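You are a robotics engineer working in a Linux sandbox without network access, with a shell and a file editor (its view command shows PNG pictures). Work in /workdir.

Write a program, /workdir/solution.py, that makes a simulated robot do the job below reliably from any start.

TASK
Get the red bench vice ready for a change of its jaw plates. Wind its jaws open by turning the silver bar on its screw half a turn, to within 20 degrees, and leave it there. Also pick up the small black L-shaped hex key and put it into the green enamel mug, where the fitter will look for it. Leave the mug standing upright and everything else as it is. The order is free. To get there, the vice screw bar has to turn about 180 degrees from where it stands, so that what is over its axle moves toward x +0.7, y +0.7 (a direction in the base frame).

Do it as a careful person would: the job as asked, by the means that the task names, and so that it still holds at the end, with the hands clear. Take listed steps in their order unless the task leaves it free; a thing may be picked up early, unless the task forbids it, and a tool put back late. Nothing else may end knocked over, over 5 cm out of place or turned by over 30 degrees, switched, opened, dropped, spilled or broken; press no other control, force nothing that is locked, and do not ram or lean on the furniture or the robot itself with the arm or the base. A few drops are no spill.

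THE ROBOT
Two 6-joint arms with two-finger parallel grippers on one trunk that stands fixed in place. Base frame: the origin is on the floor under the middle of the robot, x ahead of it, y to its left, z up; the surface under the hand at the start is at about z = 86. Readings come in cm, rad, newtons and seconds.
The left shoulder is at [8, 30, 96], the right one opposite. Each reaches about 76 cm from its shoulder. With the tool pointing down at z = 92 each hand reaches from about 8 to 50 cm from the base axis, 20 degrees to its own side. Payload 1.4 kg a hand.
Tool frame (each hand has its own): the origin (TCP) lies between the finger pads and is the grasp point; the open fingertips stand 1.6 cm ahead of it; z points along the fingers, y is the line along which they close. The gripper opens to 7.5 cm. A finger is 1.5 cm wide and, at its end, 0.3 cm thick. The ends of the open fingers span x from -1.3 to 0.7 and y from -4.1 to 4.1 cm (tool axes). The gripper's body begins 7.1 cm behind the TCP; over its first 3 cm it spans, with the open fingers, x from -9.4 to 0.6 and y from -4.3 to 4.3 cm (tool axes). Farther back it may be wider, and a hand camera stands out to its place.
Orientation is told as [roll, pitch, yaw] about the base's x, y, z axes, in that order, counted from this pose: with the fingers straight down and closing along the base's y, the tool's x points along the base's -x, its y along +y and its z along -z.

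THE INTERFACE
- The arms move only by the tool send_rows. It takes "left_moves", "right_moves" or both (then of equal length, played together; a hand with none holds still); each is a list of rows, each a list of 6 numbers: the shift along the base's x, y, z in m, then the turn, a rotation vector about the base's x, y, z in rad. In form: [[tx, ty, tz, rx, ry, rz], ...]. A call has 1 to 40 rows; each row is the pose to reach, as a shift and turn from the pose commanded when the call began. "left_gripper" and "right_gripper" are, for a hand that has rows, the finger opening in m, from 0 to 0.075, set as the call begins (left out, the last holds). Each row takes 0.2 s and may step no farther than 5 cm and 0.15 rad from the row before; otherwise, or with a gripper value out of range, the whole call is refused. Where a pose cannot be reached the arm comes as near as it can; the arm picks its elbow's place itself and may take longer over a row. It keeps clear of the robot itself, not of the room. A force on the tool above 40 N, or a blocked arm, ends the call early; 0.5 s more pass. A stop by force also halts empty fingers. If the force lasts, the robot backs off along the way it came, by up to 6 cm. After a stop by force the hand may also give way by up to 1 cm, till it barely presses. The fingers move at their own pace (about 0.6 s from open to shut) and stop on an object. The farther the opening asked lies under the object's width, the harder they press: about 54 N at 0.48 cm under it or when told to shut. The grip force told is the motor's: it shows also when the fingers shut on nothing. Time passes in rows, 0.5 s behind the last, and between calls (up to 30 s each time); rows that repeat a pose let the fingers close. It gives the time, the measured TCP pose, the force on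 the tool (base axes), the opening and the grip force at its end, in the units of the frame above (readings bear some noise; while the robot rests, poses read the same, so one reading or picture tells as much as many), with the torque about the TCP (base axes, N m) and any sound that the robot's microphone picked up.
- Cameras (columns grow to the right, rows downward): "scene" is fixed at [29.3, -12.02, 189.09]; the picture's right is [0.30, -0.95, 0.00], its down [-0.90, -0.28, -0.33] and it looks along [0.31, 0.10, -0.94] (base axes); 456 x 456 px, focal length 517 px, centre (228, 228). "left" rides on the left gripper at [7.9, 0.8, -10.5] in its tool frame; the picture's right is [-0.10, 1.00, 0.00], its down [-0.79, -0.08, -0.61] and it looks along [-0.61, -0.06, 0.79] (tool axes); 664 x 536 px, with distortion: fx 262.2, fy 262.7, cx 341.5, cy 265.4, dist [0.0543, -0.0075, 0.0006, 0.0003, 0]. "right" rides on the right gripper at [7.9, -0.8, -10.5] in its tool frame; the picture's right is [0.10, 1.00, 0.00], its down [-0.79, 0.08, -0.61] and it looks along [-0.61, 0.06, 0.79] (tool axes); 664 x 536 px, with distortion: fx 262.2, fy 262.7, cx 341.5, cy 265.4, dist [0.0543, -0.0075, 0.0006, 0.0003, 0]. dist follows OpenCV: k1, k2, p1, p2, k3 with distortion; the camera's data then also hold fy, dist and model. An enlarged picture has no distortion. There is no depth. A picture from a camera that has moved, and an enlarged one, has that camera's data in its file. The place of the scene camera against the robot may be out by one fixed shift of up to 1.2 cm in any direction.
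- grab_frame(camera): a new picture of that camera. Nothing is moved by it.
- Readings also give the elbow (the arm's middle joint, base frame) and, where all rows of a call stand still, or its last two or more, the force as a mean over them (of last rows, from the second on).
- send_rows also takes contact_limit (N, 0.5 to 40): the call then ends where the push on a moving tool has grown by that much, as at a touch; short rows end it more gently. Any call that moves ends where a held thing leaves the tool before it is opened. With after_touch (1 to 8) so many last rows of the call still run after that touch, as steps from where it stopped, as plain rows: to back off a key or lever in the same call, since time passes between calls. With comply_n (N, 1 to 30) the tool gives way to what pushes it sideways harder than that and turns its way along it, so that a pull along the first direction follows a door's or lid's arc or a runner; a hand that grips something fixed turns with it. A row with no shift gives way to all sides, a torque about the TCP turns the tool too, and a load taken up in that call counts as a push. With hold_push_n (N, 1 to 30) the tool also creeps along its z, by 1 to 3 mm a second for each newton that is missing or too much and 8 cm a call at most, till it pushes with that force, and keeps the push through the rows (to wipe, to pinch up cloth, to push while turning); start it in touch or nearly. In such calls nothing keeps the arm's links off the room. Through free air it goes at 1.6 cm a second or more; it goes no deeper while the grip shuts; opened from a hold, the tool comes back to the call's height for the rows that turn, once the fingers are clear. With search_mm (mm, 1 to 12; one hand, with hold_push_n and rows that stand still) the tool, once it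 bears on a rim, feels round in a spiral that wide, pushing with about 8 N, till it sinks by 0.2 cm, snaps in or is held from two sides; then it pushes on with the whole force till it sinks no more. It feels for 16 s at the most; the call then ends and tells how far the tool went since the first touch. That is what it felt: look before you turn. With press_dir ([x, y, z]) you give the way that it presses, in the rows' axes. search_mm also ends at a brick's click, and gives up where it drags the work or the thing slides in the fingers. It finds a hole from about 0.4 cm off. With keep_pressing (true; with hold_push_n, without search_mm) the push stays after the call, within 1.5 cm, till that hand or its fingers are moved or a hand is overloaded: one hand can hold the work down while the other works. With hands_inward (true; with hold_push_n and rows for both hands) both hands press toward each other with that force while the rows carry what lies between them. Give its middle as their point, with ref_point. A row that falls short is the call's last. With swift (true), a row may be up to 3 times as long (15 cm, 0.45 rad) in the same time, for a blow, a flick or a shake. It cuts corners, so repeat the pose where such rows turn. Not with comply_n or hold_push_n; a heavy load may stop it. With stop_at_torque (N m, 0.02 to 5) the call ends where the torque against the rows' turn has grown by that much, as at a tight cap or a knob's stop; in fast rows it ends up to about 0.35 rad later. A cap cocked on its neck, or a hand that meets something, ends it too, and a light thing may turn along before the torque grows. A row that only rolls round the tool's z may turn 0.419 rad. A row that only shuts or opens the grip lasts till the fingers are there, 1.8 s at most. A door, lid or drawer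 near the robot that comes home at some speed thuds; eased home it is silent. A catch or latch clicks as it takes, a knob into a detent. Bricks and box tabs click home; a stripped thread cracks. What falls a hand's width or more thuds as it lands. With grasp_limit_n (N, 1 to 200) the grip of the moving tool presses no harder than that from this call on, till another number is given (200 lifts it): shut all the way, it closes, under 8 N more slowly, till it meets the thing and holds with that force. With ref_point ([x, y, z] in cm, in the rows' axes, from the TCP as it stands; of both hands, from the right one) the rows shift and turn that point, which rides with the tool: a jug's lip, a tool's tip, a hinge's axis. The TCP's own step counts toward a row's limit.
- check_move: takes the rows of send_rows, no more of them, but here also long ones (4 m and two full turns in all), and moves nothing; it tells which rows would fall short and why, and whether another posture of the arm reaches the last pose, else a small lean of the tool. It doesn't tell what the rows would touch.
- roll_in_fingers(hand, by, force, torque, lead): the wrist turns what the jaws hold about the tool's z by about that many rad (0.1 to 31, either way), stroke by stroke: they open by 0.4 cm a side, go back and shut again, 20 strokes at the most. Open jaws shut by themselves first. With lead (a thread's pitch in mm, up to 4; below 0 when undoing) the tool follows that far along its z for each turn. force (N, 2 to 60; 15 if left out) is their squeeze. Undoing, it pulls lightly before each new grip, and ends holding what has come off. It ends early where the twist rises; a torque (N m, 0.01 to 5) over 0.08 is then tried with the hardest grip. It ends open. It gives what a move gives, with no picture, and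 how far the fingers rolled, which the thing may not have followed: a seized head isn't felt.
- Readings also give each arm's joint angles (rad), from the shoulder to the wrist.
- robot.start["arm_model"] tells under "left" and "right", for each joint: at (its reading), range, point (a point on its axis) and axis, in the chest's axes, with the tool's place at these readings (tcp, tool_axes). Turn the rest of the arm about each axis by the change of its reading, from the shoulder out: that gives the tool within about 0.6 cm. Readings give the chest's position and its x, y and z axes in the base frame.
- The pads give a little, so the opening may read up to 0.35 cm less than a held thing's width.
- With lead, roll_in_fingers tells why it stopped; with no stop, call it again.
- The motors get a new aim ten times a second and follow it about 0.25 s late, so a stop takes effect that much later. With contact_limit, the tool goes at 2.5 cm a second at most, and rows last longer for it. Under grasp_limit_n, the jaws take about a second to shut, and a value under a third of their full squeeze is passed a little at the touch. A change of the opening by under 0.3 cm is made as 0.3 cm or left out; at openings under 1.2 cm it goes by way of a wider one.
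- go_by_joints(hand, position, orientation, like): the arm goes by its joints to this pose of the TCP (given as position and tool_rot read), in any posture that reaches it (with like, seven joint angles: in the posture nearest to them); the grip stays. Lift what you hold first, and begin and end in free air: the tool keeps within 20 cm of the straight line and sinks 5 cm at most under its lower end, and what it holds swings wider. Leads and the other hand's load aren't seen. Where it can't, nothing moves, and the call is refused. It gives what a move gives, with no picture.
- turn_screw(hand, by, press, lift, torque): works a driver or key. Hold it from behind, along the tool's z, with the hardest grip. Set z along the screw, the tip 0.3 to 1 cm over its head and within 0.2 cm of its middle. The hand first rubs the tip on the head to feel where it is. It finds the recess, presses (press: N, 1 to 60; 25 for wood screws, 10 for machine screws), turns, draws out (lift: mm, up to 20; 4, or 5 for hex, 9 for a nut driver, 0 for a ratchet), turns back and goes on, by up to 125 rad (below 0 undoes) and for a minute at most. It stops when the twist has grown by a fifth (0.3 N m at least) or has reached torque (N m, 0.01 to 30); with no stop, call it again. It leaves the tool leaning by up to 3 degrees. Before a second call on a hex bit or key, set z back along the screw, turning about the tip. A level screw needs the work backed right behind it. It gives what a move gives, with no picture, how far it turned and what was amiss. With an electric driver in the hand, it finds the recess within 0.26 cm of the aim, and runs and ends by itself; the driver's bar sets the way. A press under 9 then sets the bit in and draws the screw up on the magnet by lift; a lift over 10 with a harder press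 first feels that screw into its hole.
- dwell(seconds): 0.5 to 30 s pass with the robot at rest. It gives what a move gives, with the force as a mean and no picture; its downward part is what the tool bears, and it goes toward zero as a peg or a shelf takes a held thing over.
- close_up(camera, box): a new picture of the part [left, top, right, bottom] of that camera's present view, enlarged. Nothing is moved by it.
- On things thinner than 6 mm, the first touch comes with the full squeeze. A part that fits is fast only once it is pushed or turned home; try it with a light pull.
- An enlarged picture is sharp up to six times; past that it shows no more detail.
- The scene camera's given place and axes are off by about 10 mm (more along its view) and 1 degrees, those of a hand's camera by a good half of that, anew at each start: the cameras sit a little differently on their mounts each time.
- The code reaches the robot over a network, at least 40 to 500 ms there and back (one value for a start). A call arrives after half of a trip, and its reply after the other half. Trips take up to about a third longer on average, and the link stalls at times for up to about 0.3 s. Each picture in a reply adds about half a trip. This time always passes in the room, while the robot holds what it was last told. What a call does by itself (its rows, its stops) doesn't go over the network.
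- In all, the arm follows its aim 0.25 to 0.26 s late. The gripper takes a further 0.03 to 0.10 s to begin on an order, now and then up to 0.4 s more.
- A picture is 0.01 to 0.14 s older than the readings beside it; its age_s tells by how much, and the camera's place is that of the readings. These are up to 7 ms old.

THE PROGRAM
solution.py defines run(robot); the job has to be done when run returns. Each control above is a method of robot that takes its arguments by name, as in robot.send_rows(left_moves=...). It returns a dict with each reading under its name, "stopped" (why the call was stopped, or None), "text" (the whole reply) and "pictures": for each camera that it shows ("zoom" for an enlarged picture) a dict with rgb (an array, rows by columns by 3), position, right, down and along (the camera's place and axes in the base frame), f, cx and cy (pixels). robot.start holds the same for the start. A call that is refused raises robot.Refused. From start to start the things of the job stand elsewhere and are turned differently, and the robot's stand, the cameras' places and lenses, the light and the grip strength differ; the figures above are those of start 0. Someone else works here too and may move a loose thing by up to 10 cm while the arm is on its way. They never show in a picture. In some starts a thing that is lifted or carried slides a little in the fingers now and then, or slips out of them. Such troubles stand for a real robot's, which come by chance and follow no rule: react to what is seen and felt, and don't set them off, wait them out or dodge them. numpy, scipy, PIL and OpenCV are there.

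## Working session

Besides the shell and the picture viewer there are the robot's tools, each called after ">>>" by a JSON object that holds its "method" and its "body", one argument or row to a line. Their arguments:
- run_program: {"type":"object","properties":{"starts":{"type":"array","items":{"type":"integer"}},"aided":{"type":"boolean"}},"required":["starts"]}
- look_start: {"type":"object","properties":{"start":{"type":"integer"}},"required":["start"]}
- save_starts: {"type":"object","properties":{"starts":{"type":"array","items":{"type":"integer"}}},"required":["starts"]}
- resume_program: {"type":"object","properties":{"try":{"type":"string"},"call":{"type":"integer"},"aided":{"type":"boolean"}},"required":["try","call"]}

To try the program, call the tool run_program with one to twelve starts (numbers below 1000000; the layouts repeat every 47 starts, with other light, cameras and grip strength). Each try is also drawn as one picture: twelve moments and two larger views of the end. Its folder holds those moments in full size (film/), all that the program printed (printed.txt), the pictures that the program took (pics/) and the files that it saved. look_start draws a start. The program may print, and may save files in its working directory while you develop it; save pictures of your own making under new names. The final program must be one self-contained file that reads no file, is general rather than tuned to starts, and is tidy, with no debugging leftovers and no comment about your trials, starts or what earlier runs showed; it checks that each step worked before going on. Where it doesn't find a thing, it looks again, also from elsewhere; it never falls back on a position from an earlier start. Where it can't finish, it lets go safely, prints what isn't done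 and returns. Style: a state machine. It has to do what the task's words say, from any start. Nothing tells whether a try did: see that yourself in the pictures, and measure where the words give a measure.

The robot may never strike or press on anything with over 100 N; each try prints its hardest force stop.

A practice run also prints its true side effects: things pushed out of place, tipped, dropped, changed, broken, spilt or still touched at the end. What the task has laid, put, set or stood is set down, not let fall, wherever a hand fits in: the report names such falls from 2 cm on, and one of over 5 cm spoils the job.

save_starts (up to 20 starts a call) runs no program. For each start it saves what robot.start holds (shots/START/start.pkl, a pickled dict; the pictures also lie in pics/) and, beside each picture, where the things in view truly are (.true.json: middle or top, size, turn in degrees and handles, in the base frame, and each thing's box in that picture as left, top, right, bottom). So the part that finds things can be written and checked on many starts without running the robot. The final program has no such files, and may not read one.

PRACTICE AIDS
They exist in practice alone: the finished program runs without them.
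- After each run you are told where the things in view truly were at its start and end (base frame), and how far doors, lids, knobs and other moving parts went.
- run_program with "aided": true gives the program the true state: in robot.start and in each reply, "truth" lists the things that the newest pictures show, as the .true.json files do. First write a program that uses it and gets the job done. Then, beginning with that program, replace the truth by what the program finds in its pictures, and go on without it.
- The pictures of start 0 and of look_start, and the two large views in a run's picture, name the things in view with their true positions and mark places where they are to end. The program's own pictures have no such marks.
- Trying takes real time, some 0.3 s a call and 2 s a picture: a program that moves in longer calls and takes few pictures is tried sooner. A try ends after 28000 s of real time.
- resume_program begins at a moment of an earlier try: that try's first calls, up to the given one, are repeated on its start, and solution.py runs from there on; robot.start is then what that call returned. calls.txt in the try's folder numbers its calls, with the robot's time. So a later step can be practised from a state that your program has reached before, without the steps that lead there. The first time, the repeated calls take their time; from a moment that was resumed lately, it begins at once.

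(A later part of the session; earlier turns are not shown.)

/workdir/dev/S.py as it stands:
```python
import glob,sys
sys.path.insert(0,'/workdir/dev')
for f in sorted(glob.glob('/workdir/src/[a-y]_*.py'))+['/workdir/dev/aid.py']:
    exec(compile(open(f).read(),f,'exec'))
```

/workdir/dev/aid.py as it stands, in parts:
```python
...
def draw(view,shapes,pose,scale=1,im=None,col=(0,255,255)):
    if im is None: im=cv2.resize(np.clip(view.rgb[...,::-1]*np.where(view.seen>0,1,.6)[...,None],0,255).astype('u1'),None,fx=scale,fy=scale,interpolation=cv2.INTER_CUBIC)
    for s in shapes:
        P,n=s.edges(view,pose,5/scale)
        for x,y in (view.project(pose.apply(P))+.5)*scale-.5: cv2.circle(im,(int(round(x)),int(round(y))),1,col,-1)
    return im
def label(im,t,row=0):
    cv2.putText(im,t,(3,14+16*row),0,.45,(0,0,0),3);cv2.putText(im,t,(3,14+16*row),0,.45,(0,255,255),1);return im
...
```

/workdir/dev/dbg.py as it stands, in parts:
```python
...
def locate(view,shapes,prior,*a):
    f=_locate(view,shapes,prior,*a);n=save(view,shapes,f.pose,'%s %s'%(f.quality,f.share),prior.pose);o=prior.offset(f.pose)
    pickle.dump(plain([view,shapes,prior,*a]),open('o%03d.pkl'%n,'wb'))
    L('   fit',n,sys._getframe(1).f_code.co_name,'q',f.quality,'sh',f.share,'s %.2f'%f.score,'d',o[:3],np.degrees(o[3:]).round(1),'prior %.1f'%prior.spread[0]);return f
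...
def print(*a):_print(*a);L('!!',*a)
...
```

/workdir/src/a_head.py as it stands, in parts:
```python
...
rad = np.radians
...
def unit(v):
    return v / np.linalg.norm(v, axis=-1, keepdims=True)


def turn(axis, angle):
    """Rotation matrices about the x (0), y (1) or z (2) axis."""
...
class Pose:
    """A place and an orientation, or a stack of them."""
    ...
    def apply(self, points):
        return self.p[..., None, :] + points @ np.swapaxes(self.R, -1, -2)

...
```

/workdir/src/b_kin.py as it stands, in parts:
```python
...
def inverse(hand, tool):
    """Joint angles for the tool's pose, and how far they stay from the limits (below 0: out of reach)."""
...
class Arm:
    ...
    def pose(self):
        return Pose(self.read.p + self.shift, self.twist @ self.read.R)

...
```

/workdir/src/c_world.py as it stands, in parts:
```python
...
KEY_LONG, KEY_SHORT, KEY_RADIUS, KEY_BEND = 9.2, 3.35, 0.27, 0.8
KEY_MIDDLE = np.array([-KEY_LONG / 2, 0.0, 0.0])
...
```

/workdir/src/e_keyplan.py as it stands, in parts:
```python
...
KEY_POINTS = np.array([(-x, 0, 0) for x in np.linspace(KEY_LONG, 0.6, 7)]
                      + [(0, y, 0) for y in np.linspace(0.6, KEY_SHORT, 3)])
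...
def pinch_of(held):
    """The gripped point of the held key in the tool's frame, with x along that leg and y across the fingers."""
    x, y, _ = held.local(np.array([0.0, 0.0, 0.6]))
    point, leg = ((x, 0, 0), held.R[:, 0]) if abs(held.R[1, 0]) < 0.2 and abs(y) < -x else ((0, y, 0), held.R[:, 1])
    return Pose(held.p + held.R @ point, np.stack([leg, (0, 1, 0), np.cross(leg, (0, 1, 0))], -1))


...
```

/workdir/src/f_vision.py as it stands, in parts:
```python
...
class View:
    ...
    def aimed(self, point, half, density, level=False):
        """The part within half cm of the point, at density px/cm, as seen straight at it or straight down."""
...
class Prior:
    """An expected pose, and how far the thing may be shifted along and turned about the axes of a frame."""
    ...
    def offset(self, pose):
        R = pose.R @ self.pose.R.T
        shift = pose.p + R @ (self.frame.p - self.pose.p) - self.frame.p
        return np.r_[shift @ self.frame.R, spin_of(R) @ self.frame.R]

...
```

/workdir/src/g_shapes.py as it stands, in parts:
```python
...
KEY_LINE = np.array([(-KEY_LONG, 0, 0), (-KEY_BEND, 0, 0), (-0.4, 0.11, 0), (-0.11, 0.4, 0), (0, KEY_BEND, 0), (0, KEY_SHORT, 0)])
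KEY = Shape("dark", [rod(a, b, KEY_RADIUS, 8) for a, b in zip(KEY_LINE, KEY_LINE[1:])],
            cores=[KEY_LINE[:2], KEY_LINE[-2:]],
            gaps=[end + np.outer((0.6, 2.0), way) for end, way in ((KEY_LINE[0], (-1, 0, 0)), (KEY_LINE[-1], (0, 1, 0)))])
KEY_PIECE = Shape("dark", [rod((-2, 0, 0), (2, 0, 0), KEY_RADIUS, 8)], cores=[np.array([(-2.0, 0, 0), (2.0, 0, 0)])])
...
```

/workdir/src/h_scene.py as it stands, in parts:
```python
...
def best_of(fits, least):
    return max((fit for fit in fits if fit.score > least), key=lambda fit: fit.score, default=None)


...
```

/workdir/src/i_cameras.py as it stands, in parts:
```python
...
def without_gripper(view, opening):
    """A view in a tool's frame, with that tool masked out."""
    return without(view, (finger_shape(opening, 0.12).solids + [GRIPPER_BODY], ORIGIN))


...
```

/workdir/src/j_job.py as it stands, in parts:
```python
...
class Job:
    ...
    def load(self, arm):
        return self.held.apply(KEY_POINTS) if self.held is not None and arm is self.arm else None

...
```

```bash
cd /workdir && cat src/h_scene.py src/d_barplan.py dev/dbg.py dev/h3.py dev/h2.py
```

```text
# ------------------------------------------------------------------ finding the things from above


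def on_bench(point, height=0.0, yaw=0.0):
    return Pose(np.array([point[0], point[1], BENCH_Z + height]), turn(2, yaw))


def patches(view, mask, level, least):
    """The middles of the mask's patches that cover at least so many cm² on the level, the largest first."""
    _, _, stats, middles = cv2.connectedComponentsWithStats(mask.astype(np.uint8) * view.seen)
    areas = stats[1:, cv2.CC_STAT_AREA] * ((view.pose.p[2] - level) / view.focal[0]) ** 2
    return [view.at_level(middles[i + 1], level) for i in np.argsort(-areas) if areas[i] >= least]


def without(view, *things):
    """The view with some solids, each given with its pose, masked out."""
    view = replace(view, seen=view.seen.copy())
    for solids, pose in things:
        for solid in solids:
            view.hide(pose.apply(solid))
    return view


def bench_top(view, world, mug=True):
    """The view without the vice, the mug and what lies in front of the bench."""
    front = np.array(list(product((BENCH_EDGE, -70), (-70, 70), (-BAR_HEIGHT,))))
    things = [([front] + [solid + 0.8 * np.sign(solid - solid.mean(0)) for solid in VICE.solids], world.vice)]
    if mug and world.mug is not None:
        things.append(([rod((0, 0, 0), (0, 0, MUG_HEIGHT), MUG_OUTER + 0.3, 24)], on_bench(world.mug)))
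    return without(view, *things)


def best_of(fits, least):
    return max((fit for fit in fits if fit.score > least), key=lambda fit: fit.score, default=None)


def find_vice(view):
    red = cv2.morphologyEx((redness(view.rgb) > 0.5).astype(np.uint8), cv2.MORPH_CLOSE, np.ones((13, 13)))
    fits = []
    for middle in patches(view, red, BENCH_Z + BAR_HEIGHT, 60)[:3]:
        poses = [on_bench(middle - 10 * turn(2, yaw)[:, 0], BAR_HEIGHT, yaw) for yaw in rad(np.arange(0, 360, 6))]
        fits += scan(view, [VICE, BAR, HUB], poses, 14, 3.5, 6, 4)
    return best_of(fits, 0.42)


def leaf_green(rgb):
    """The mug's green, which is yellower than that of the bench's frame."""
    return (greenness(rgb) > 0.5) & (rgb[..., 0] + 4 > rgb[..., 2])


def find_mug(view):
    fits = []
    for middle in patches(view, leaf_green(view.rgb), BENCH_Z + MUG_HEIGHT / 2, 0.6)[:4]:
        fits += scan(view, [MUG_BODY, MUG_RIM], [on_bench(middle)], 7, 4, 8, 3)
    return best_of([fit for fit in fits if fit.quality[1] > 0.55], 0.3)


def find_handle(view, mug):
    """The direction of the green that stands out from the mug's body, if there is any."""
    view = without(view, ([rod((0, 0, 0), (0, 0, MUG_HEIGHT), MUG_OUTER + 0.35, 24)], on_bench(mug)))
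    spots = view.at_level(np.argwhere(leaf_green(view.rgb) & (view.seen > 0))[:, ::-1], BENCH_Z + 5) - mug
    spots = spots[np.linalg.norm(spots[:, :2], axis=1) < MUG_HANDLE + 1.5]
    if len(spots) * ((view.pose.p[2] - BENCH_Z) / view.focal[0]) ** 2 < 0.4:
        return None
    return np.arctan2(*np.median(spots, 0)[1::-1])


def bench_colour(view, world):
    spots = world.vice.apply(np.stack(grid(np.arange(9, 45), np.arange(-45, 12), [-BAR_HEIGHT]), -1))
    pixels = view.project(spots)
    x, y = np.round(pixels[view.shows(pixels)]).astype(int).T
    return np.median(view.rgb[y, x], 0)


def find_disc(view, world):
    middle = world.vice.p + 20 * world.vice.R[:, 0]
    return best_of(scan(view, [DISC], [on_bench(middle, DISC_HEIGHT)], 4, 4, 42, 3), 0.5)


def find_clutter(view, world):
    """Boxes round the other things on the bench: light or red patches with bare bench about them."""
    if world.disc is not None:
        view = without(view, ([rod((0, 0, -DISC_HEIGHT), (0, 0, 0), DISC_RADIUS + 0.6)], on_bench(world.disc, DISC_HEIGHT)))
    if world.handle is not None:
        view = without(view, ([MUG_EAR], on_bench(world.mug, 0, world.handle)))
    bench = bench_colour(view, world)
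    tint = np.log(cv2.blur(view.rgb, (3, 3)) + 12) - np.log(bench + 12)
    bare = (np.ptp(tint, axis=-1) < 0.13) & (tint.mean(-1) < 0.3)
    light = ((view.rgb.mean(-1) > 1.45 * bench.mean()) | (redness(view.rgb) > 0.3)).astype(np.uint8) * view.seen
    light = cv2.morphologyEx(cv2.morphologyEx(light, cv2.MORPH_OPEN, np.ones((2, 2))), cv2.MORPH_CLOSE, np.ones((9, 9)))
    count, labels = cv2.connectedComponents(light)
    boxes = []
    for patch in (labels == i for i in range(1, count)):
        away = ndimage.distance_transform_edt(~patch)
        spots = view.at_level(np.argwhere(patch)[:, ::-1], BENCH_Z)
        middle, size, angle = cv2.minAreaRect(spots[:, :2].astype(np.float32))
        about = bare[(away > 4) & (away < 14) & (view.seen > 0)]
        depth = world.vice.local(on_bench(middle).p)[0] - BENCH_EDGE
        if 0.9 < min(size) and max(size) < 40 and depth > 3 and about.sum() > 0.85 * len(about):
            height = 1.8 if redness(view.rgb[patch]).mean() > 0.3 else 6.0      # cloth is red and low
            boxes.append((on_bench(middle, 0, rad(angle)), np.r_[np.maximum(np.array(size) / 2, 1.8), height]))
    return boxes


def at_rest(world, key):
    """The key as it comes to rest at its place: on the bench, on the disc, or on both."""
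    face = 1.0 if key.R[2, 2] > 0 else -1.0
    outline = np.vstack([np.linspace(a, b, 2 + int(np.linalg.norm(b - a) / 0.3)) for a, b in zip(KEY_LINE, KEY_LINE[1:])])
    floor = np.full(len(outline), BENCH_Z + KEY_RADIUS)
    if world.disc is not None:
        floor += DISC_HEIGHT * (np.linalg.norm((key.apply(outline) - world.disc)[:, :2], axis=1) < DISC_RADIUS)
    rows = np.c_[np.ones(len(outline)), outline[:, :2]]
    z, rise_x, rise_y = linprog(rows.mean(0), -rows, -floor, bounds=[(None, None), (-0.5, 0.5), (-0.5, 0.5)]).x
    pitch = -np.arcsin(rise_x)
    roll = np.arcsin(rise_y / np.cos(pitch))
    return Pose(np.r_[key.p[:2], z], turn(2, key.yaw) @ turn(1, pitch) @ turn(0, roll if face > 0 else np.pi - roll))


def find_key(view, world, middle, reach):
    """Looks for the key lying on the bench or the disc, within reach of the middle."""
    if world.disc is not None:
        top = view.mask(ring(world.disc, UP, DISC_RADIUS - 0.25))
        body = view.mask(rod(world.disc, world.disc - DISC_HEIGHT * UP, DISC_RADIUS + 0.15, 24))
        view = replace(view, seen=view.seen & (top | ~body))
    yaw, roll = grid(rad(np.arange(0, 360, 5)), rad([0, -25, 180, 205]))
    poses = [Pose(on_bench(middle, KEY_RADIUS).p - R @ KEY_MIDDLE, R) for R in turn(2, yaw) @ turn(0, roll)]
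    fits = scan(view, [KEY], poses, 6, 8, reach, 16)
    for keep in (8, 4, 2):
        fits = [fit for fit in fits if world.vice.local(fit.pose.apply(KEY_POINTS[[3, -1]]))[:, 0].min() > BENCH_EDGE - 1]
        fits = [scan(view, [KEY], [standing(view, fit.pose, at_rest(world, fit.pose))], 6, 12, 0.6, 1)[0]
                for fit in sorted(fits, key=lambda fit: -fit.score)[:keep]]
    return best_of(fits, 0.0)


def key_in_mug(view, mug):
    """How clearly a straight dark rod shows through the mug's mouth, away from the dark edge of its floor."""
    mouth, wall, floor = (view.mask(ring(mug + z * UP, UP, MUG_INNER - inset))
                          for z, inset in ((MUG_HEIGHT, 0.2), (0.7, 0.1), (0.7, 0.7)))
    view = replace(view, seen=view.seen & mouth & (floor | ~wall))
    middle = view.at_level(view.project(mug + MUG_HEIGHT * UP), BENCH_Z + 4)
    poses = [Pose(middle, turn(2, yaw)) for yaw in rad(np.arange(0, 180, 6))]
    return scan(view, [KEY_PIECE], poses, 3, 10, 3.5)[0].score


def find_bar(view, vice, expected):
    """The bar's angle, within a quarter turn of the one expected."""
    middle = vice.p
    poses = [vice @ Pose(np.zeros(3), turn(0, -angle)) for angle in expected + rad(np.arange(-88, 90, 4))]
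    starts = search(view.aimed(middle, 13, 6), [BAR, HUB], poses, 3, 4)
    fine = view.aimed(middle, 13, 10)
    spread = np.r_[0.3, 0.3, 0.3, rad([8, 1, 1])]
    fit = best_of([refine(fine, [BAR, HUB], Prior(start, start, spread), start) for start in starts], 0.25)
    if fit is None:
        raise Trouble("the bar does not show")
    return -spin_of(vice.R.T @ fit.pose.R @ turn(0, expected))[0] + expected


# ------------------------------------------------------------------ planning for the bar

PUSH_RADIUS, PUSH_DEPTH, PUSH_GAP, STAND_OFF = 6.2, 1.7, 1.8, -4.0


def bar_direction(angle):
    """Where an arm of the bar points in the vice's frame: 0 is right as seen from the front, opening counts up."""
    angle = np.asarray(angle, float)
    return np.stack([0 * angle, -np.cos(angle), np.sin(angle)], -1)


def pushing_poses(vice, R, angles, gap=0.0, depth=PUSH_DEPTH):
    """Tool poses in which the straight edge of the shut fingers trails an arm of the bar by the gap.

    The fingertips reach through the plane in which the bar turns by the depth.
    """
    along, ahead = bar_direction(angles) @ vice.R.T, bar_direction(np.asarray(angles) + np.pi / 2) @ vice.R.T
    normal = unit(np.cross(R[:, 2], along))
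    offset = (BAR_RADIUS + 0.55 * np.abs(normal @ R[:, 1])) / np.abs((normal * ahead).sum(-1)) + gap
    edge = vice.p + PUSH_RADIUS * along - offset[..., None] * ahead
    p = edge - R @ np.array([TIP_HALF, 0, TIP_Z - depth / (R[:, 2] @ vice.R[:, 0])])
    return Pose(p, np.broadcast_to(R, p.shape + (3,)))


@dataclass
class Stroke:
    """One push on an arm of the bar, with the tool's orientation kept."""
    hand: str
    R: np.ndarray
    first: float
    last: float
    cost: float


def strokes_between(world, first, last):
    """The reachable ways to push an arm of the bar from one angle to another."""
    angles = np.linspace(first, last + rad(8), 8)
    lead = world.vice.R @ bar_direction((first + last) / 2 + np.pi / 2)
    for yaw, pitch in zip(*grid(rad(np.arange(-40, 41, 10)), rad(np.arange(0, 41, 10)))):
        z = (turn(2, world.vice.yaw + yaw) @ turn(1, pitch))[:, 0]
        y = unit(np.cross(z, lead))
        R = np.stack([np.cross(y, z), y, z], -1)
        for hand in HANDS:
            q, slack = inverse(hand, pushing_poses(world.vice, R, angles))
            q_out, slack_out = inverse(hand, pushing_poses(world.vice, R, angles[[0, -2]], PUSH_GAP, STAND_OFF))
            slack = min(slack.min(), slack_out.min())
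            if slack < 0.03:
                continue
            centres, radii = arm_balls(hand, q, 0.0, fingers=False)
            off_bar = np.linalg.norm(np.cross(world.vice.local(centres), bar_direction(angles)[:, None]), axis=-1)
            room = min((off_bar - radii).min() - HUB_RADIUS,
                       world.clearance(hand, np.vstack([q, q_out]), 0.0, bar=False).min() + 1.5)
            if room > 1.0:
                folded = max(q_out[:, 2].max() - 2.4, 0)
                cost = abs(yaw) + abs(pitch - rad(15)) + 3 * max(0.3 - slack, 0) + folded + 0.3 * max(2 - room, 0)
                yield Stroke(hand, R, first, last, cost)


def plan_stroke(world, angle, target, hand=None):
    """The best next push toward the target, with the given hand if that does about as well."""
    rest = target - angle
    for length in (rest if rest < rad(115) else rad(75), min(rest, rad(45))):
        strokes = [stroke for first in (angle, angle + np.pi) for stroke in strokes_between(world, first, first + length)]
        if strokes:
            return min(strokes, key=lambda stroke: stroke.cost - 0.4 * (stroke.hand == hand))
    raise Trouble("the bar is out of reach")


# ---- development hooks (not part of the final program)
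import pickle,time
np.set_printoptions(precision=2,suppress=True,linewidth=200)
MV=[]
G=dict(n=0,truth={},job=None,t=0)
def L(*a): open('log.txt','a').write(' '.join(str(x) for x in a)+'\n')
class Spy:
    def __init__(s,r):
        s.r=r;s.start=r.start;s.Refused=r.Refused;s.see(r.start);s.calls=0
    def see(s,rep):
        for t in rep.get('truth') or []:G['truth'][t['name']]=t
        G['t']=rep.get('t',G['t']);G['reply']=rep
    def __getattr__(s,n):
        def f(**k):
            rep=getattr(s.r,n)(**k);s.see(rep);s.calls+=1
            if n=='send_rows':
                MV.append((s.calls,k,{x:rep[x] for x in rep if x.startswith(('left','right'))},rep['stopped']));pickle.dump(MV,open('mv.pkl','wb'))
                h='left' if 'left_moves' in k else 'right';a=G['job'].arms[h]
                open('moves.txt','a').write('%d t%.0f %s rows %d last %s pos %s F %s w %.2f %s\n'%(s.calls,rep['t'],h[0],len(k[h+'_moves']),np.array(k[h+'_moves'][-1][:3])*100,np.array(rep[h+'_position']),np.array(rep[h+'_force']),rep[h+'_grip_width'],rep['stopped'] or ''))
            return rep
        return f
def save(view,shapes,pose,tag,before=None):
    G['n']+=1
    im=np.ascontiguousarray(np.clip(view.rgb[...,::-1]*np.where(view.seen>0,1,.7)[...,None],0,255).astype('u1'))
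    for p,col in((before,(255,0,255)),(pose,(0,255,255))):
        if p is not None:
            for s in shapes:
                for x,y in view.project(p.apply(s.edges(view,p,6)[0])): cv2.circle(im,(int(round(x)),int(round(y))),1 if p is pose else 0,col,-1)
    for c,t in(((0,0,0),3),((0,255,255),1)):cv2.putText(im,'%d %s'%(G['n'],tag),(3,18),0,.6,c,t)
    cv2.imwrite('o%03d.jpg'%G['n'],im);return G['n']
def plain(x):
    if isinstance(x,(Pose,View,Prior,Shape,World)):return (type(x).__name__,{k:(v.astype('u1') if k=='rgb' else plain(v)) for k,v in vars(x).items()})
    if isinstance(x,(list,tuple)):return [plain(v) for v in x]
    return x
_locate=locate
def locate(view,shapes,prior,*a):
    f=_locate(view,shapes,prior,*a);n=save(view,shapes,f.pose,'%s %s'%(f.quality,f.share),prior.pose);o=prior.offset(f.pose)
    pickle.dump(plain([view,shapes,prior,*a]),open('o%03d.pkl'%n,'wb'))
    L('   fit',n,sys._getframe(1).f_code.co_name,'q',f.quality,'sh',f.share,'s %.2f'%f.score,'d',o[:3],np.degrees(o[3:]).round(1),'prior %.1f'%prior.spread[0]);return f
import sys
_fk=find_key
def find_key(view,world,middle,reach):
    f=_fk(view,world,middle,reach);n=save(view,[KEY],f and f.pose,'key %.2f'%(f.score if f else 0));pickle.dump(plain([view,world,middle,reach]),open('o%03d.pkl'%n,'wb'))
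    L('   findkey',n,reach,f and '%.2f %s yaw %.0f'%(f.score,f.pose.p,np.degrees(f.pose.yaw)));return f
_km=key_in_mug
def key_in_mug(view,mug):
    s=_km(view,mug);L('   inmug',save(view,[MUG_RIM],on_bench(mug),'mug %.2f'%s),'%.2f'%s,mug);return s
_fb=find_bar
def find_bar(view,vice,e):
    a=_fb(view,vice,e);L('   bar',save(view,[BAR],vice@Pose(np.zeros(3),turn(0,-a)),'bar'),'exp %.0f got %.1f'%(np.degrees(e),np.degrees(a)),'true',G['truth'].get('vice screw bar',{}).get('now'));return a
_step=Job.step
def step(self,state):
    G['job']=self;L(state.name,'t%.0f'%G['t'],'call',self.robot.calls);t=time.process_time();r=_step(self,state)
    g=self.plan
    if state.name=='APPROACH_KEY' and isinstance(g,Drag):L('   drag',g.hand,g.path.p[0],g.path.p[-1]-g.path.p[0],'cost %.1f'%g.cost)
    elif state.name in('APPROACH_KEY','HAND_OVER') and g:L('   grasp',g.hand,'at',g.held.local(pinch_of(g.held).p).round(1),'leg in tool',pinch_of(g.held).R[:,0],'y.z %.2f'%g.tool.R[2,1],'open %.1f bite %.2f cost %.1f'%(g.opening,g.bite,g.cost))
    if self.arm and state.name!='SURVEY':L('   arm',self.arm.hand[0],'shift',self.arm.shift,'twist',np.degrees(spin_of(self.arm.twist)).round(1),'scene',self.cameras.scene_shift,'w %.2f'%self.arm.opening,'cpu %.0f'%(time.process_time()-t))
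    pickle.dump(plain(self.world),open('world%03d.pkl'%self.robot.calls,'wb'))
    return r
Job.step=step
_pl=Job.placing
def pl(self):
    p=_pl(self);L('   placing',p and 'lift %.1f cost %.1f'%(p.lift,p.cost));return p
Job.placing=pl
_print=print
def print(*a):_print(*a);L('!!',*a)
def run(robot): Job(Spy(robot)).run()
from S import *
from h2 import hyps
import re
ims=[]
for d,ns in (('024_start6',[33,35,38,41,43]),('024_start5',[12]),('024_start26',[20]),('023_start6',[52,58,73]),('023_start5',[12])):
    for n in ns:
        view,shapes,prior,*a=load('/workdir/runs/%s/o%03d.pkl'%(d,n))
        c=shapes[1].cores;x=unit(c[0][1]-c[0][0]);y=unit(c[1][1]-c[1][0]);held=Pose(c[1][0]-.8*y,np.stack([x,y,np.cross(x,y)],-1))
        prior.spread=np.r_[1,1,1,rad([3.5]*3)]
        f=locate(view,shapes[:1],prior,a[0],a[1],a[2],3.2)
        v=without_gripper(replace(view,pose=f.pose.inverse()@view.pose),.42)
        H=hyps(v,held);o=prior.offset(f.pose)
        print(d,n,'%.2f'%f.quality[0],o[:3].round(1),np.degrees(o[3:]).round(),' '.join('%.2f/%.1f'%(g.quality[0],l) for r,g,l in H))
        b=max(H,key=lambda h:(h[1].quality[0]-.45)*h[2])[1]
        z=view.aimed(f.pose.apply(held.apply(KEY_MIDDLE[None])*.5)[0],10,16)
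        ims.append(label(draw(z,[KEY],f.pose@b.pose,im=draw(z,shapes[:1],f.pose),col=(0,255,0)),'%s %d'%(d,n)))
ims+=[ims[0]*0]*(-len(ims)%6)
cv2.imwrite('/tmp/t.png',np.vstack([np.hstack(ims[i:i+6]) for i in range(0,len(ims),6)]))
from S import *
import re,time
def hyps(view,held):
    pinch=pinch_of(held);out=[]
    for roll in rad([0,50,-50,100,-100,155,-155]):
        start=pinch@Pose(np.zeros(3),turn(0,roll))@pinch.inverse()@held
        f=locate(view,[KEY],Prior(start,pinch,np.r_[.6,.08,.3,rad([16,18,2])]),start.apply(KEY_POINTS).mean(0),8,8,.4,250)
        pts=view.project(f.pose.apply(np.vstack([np.linspace(KEY_LINE[0],KEY_LINE[1],17),np.linspace(KEY_LINE[-2],KEY_LINE[-1],6)])))
        ln=np.linalg.norm(np.diff(pts,axis=0),axis=1);sh=view.shows(pts);ln=(ln*sh[1:]*sh[:-1]).sum()*np.linalg.norm(pinch.p-view.pose.p)/view.focal[0]
        out.append((roll,f,ln))
    return out
if __name__=='__main__':
  R=[]
  for d in sorted(sum((glob.glob('/workdir/runs/%s'%a) for a in sys.argv[2:]),[])):
    for n in re.findall(r'fit (\d+) measure_hold',open(d+'/log.txt').read()):
        view,shapes,prior,*a=load(d+'/o%03d.pkl'%int(n));t=time.time()
        H=hyps(view,prior.pose);R.append((d,n,[(r,f.pose.p,f.pose.R,f.quality[0],f.share[0],f.score,l) for r,f,l in H]))
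        print(d[-10:],n,' '.join('%.2f/%.1f'%(f.quality[0],l) for r,f,l in H),'%.0fs'%(time.time()-t),flush=True)
  pickle.dump(R,open(sys.argv[1],'wb'))
```

```bash
cd /workdir && python3 - <<'EOF'
import re
def sub(path, old, new, count=1):
    s=open(path).read()
    assert s.count(old)>=1,(path,old)
    open(path,'w').write(s.replace(old,new,count))
sub('src/h_scene.py','''def key_in_mug(view, mug):''','''def find_held_key(view, held, from_outside):
    """The key in the frame of the tool that holds it, or None; from outside it is sought farther afield."""
    pinch = pinch_of(held)
    spread = np.r_[1.0, 0.08, 0.6, rad([20, 24, 2])] if from_outside else np.r_[0.6, 0.08, 0.3, rad([15, 18, 2])]
    fits = []
    for roll in rad([0, 60, -60, 120, -120, 180] if from_outside else [0]):
        start = pinch @ Pose(np.zeros(3), turn(0, roll)) @ pinch.inverse() @ held
        fit = locate(view, [KEY], Prior(start, pinch, spread), start.apply(KEY_POINTS).mean(0), 8, 8, 0.4 + 0.6 * from_outside, 400)
        if fit.quality[0] > 0.55 and fit.share[0] > 0.5:
            fits.append(replace(fit, score=fit.score - 0.1 * (roll != 0)))
        if best_of(fits, 0.62) is not None:
            break
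    return best_of(fits, 0.0)


def key_in_mug(view, mug):''')
EOF
cat dev/S.py; cat > dev/h4.py <<'EOF'
from S import *
import re,time
ims=[]
for d,ns in (('024_start6',[33,35,38,41,43]),('024_start5',[12]),('024_start26',[20]),('023_start6',[52,58,73]),('023_start5',[12])):
    for n in ns:
        view,shapes,prior,*a=load('/workdir/runs/%s/o%03d.pkl'%(d,n))
        c=shapes[1].cores;x=unit(c[0][1]-c[0][0]);y=unit(c[1][1]-c[1][0]);held=Pose(c[1][0]-.8*y,np.stack([x,y,np.cross(x,y)],-1))
        prior.spread=np.r_[1,1,1,rad([3.5]*3)]
        f=locate(view,shapes[:1],prior,a[0],a[1],a[2],3.2)
        v=without_gripper(replace(view,pose=f.pose.inverse()@view.pose),.42)
        t=time.time();b=find_held_key(v,held,True)
        print(d,n,'%.2f'%f.quality[0],b and (b.quality,b.share,round(b.score,2),Prior(held,pinch_of(held),0).offset(b.pose)*[1,1,1,57,57,57]),'%.0fs'%(time.time()-t))
        z=view.aimed(f.pose.apply(held.apply(KEY_MIDDLE[None])*.5)[0],10,16)
        im=draw(z,shapes[:1],f.pose)
        ims.append(label(draw(z,[KEY],f.pose@b.pose,im=im,col=(0,255,0)) if b else im,'%s %d'%(d,n)))
ims+=[ims[0]*0]*(-len(ims)%6)
cv2.imwrite('/tmp/t.png',np.vstack([np.hstack(ims[i:i+6]) for i in range(0,len(ims),6)]))
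EOF
cd dev && python3 h4.py
```

```text
import glob,sys
sys.path.insert(0,'/workdir/dev')
for f in sorted(glob.glob('/workdir/src/[a-y]_*.py'))+['/workdir/dev/aid.py']:
    exec(compile(open(f).read(),f,'exec'))
024_start6 33 0.79 (array([0.78]), array([0.95]), np.float64(0.74), array([ 0.15, -0.01, -0.88, -6.1 ,  5.6 , -0.3 ])) 0s
024_start6 35 0.83 (array([0.9]), array([0.93]), np.float64(0.85), array([-0.17, -0.  , -0.81, 22.67, 16.3 , -0.74])) 0s
024_start6 38 0.73 (array([0.79]), array([1.]), np.float64(0.74), array([-0.33, -0.02, -1.63, 11.7 ,  1.75, -0.05])) 0s
024_start6 41 0.72 (array([0.59]), array([1.]), np.float64(0.53), array([ 0.32,  0.02, -1.77, 11.21,  2.93, -0.14])) 3s
024_start6 43 0.71 None 3s
024_start5 12 0.80 (array([0.76]), array([0.83]), np.float64(0.68), array([ -0.7 ,  -0.  ,  -0.32, -14.1 ,   3.93,  -0.92])) 0s
024_start26 20 0.74 (array([0.7]), array([0.83]), np.float64(0.61), array([-1.69,  0.01,  0.07, 21.87,  1.5 ,  0.61])) 3s
023_start6 52 0.89 (array([0.8]), array([0.64]), np.float64(0.63), array([  0.76,  -0.02,  -0.23,   3.25, -20.63,  -0.78])) 0s
023_start6 58 0.62 (array([0.74]), array([0.75]), np.float64(0.62), array([-1.16, -0.01, -0.66, -2.76, -9.36,  0.48])) 1s
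023_start6 73 0.67 (array([0.91]), array([0.72]), np.float64(0.75), array([ -0.94,   0.01,   0.47, -31.06,  -1.73,  -1.59])) 1s
023_start5 12 0.75 None 3s
```

View /tmp/t.png

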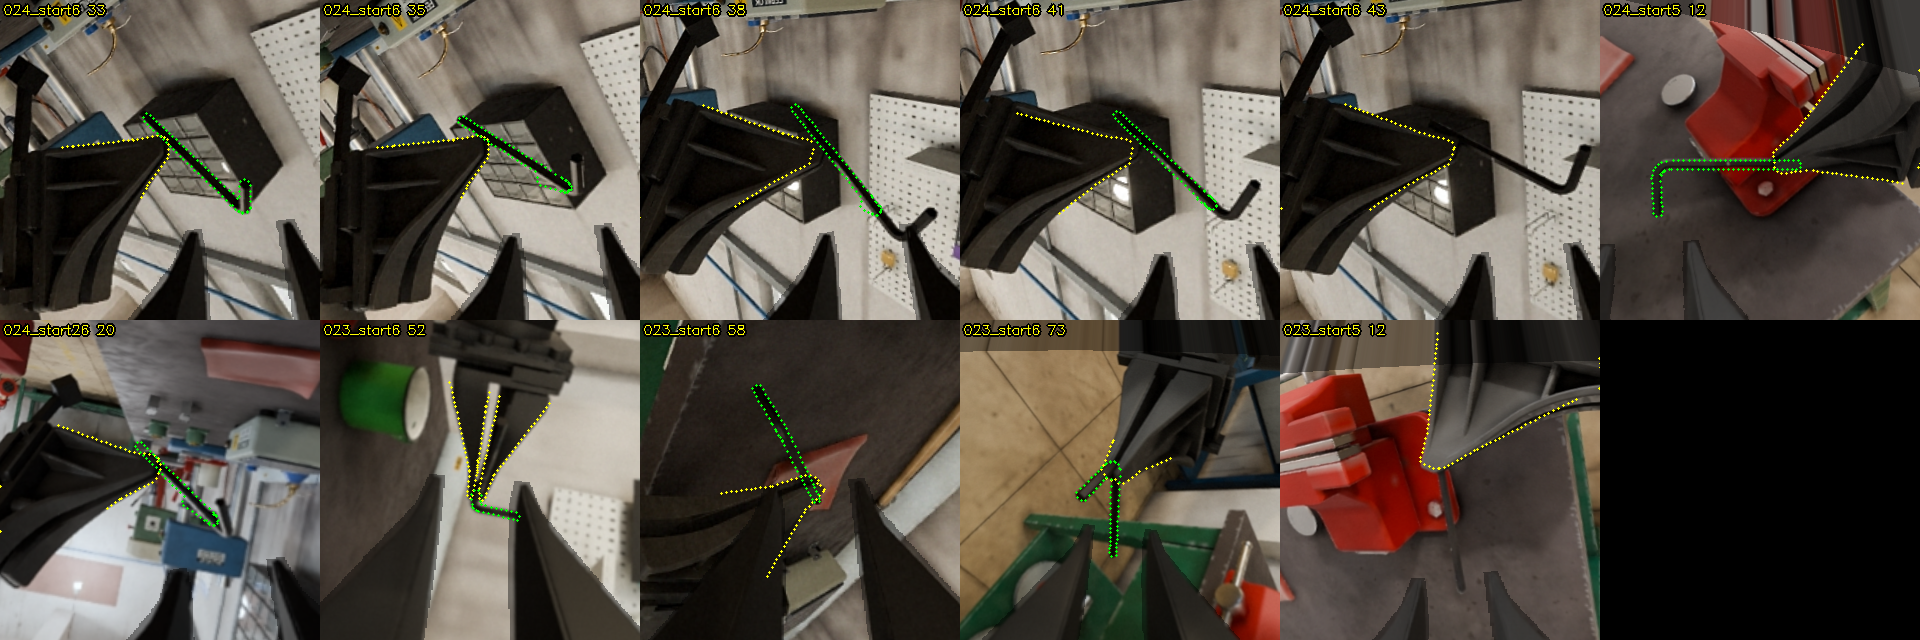

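```bash
cd /workdir && cat > dev/sub.py <<'EOF'
def sub(path, old, new, count=1):
    path='/workdir/src/'+path
    s=open(path).read()
    assert s.count(old)>=1,(path,old)
    open(path,'w').write(s.replace(old,new,count))
EOF
cd dev && python3 - <<'EOF'
from sub import sub
sub('g_shapes.py','''            gaps=[end + np.outer((0.6, 2.0), way) for end, way in ((KEY_LINE[0], (-1, 0, 0)), (KEY_LINE[-1], (0, 1, 0)))])''',
'''            gaps=np.array([[(-KEY_LONG - 0.6, 0, 0), (-KEY_LONG - 2, 0, 0)], [(0.6, 0, 0), (2, 0, 0)],
                           [(0, KEY_SHORT + 0.6, 0), (0, KEY_SHORT + 2, 0)]]))''')
sub('h_scene.py','np.r_[1.0, 0.08, 0.6, rad([20, 24, 2])]','np.r_[1.2, 0.08, 0.6, rad([20, 24, 2])]')
sub('h_scene.py','0.4 + 0.6 * from_outside','0.4 + 2.2 * from_outside')
sub('h_scene.py','best_of(fits, 0.62)','best_of(fits, 0.7)')
EOF
python3 h4.py
```

```text
024_start6 33 0.79 (array([0.78]), array([0.95]), np.float64(0.75), array([ 0.15, -0.01, -0.87, -5.97,  5.63, -0.3 ])) 0s
024_start6 35 0.83 (array([0.68]), array([0.96]), np.float64(0.64), array([  0.46,  -0.01,  -0.99, -17.53,  16.02,  -0.32])) 3s
024_start6 38 0.73 (array([0.78]), array([0.91]), np.float64(0.59), array([   1.16,    0.06,   -1.65, -122.52,   -3.95,   -1.79])) 3s
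024_start6 41 0.72 (array([0.78]), array([1.]), np.float64(0.6), array([  1.42,   0.07,  -1.82, -28.27,   0.72,  -0.55])) 3s
024_start6 43 0.71 (array([0.87]), array([0.97]), np.float64(0.69), array([   0.72,    0.05,   -1.78, -135.34,   10.43,   24.33])) 4s
024_start5 12 0.80 (array([0.77]), array([0.83]), np.float64(0.7), array([ -0.69,  -0.  ,  -0.3 , -11.28,   4.61,  -1.22])) 3s
024_start26 20 0.74 (array([0.64]), array([0.92]), np.float64(0.6), array([  0.79,  -0.  ,  -0.03, -17.13,   2.86,  -0.12])) 3s
023_start6 52 0.89 (array([0.71]), array([0.61]), np.float64(0.55), array([  0.85,  -0.02,  -0.11,   3.05, -19.33,  -0.75])) 3s
023_start6 58 0.62 (array([0.8]), array([0.93]), np.float64(0.63), array([  2.62,   0.02,  -0.08, 172.74,   2.6 ,  15.98])) 3s
023_start6 73 0.67 (array([0.91]), array([0.71]), np.float64(0.74), array([ -0.95,   0.01,   0.46, -31.18,  -1.68,  -1.58])) 0s
023_start5 12 0.75 None 3s
```

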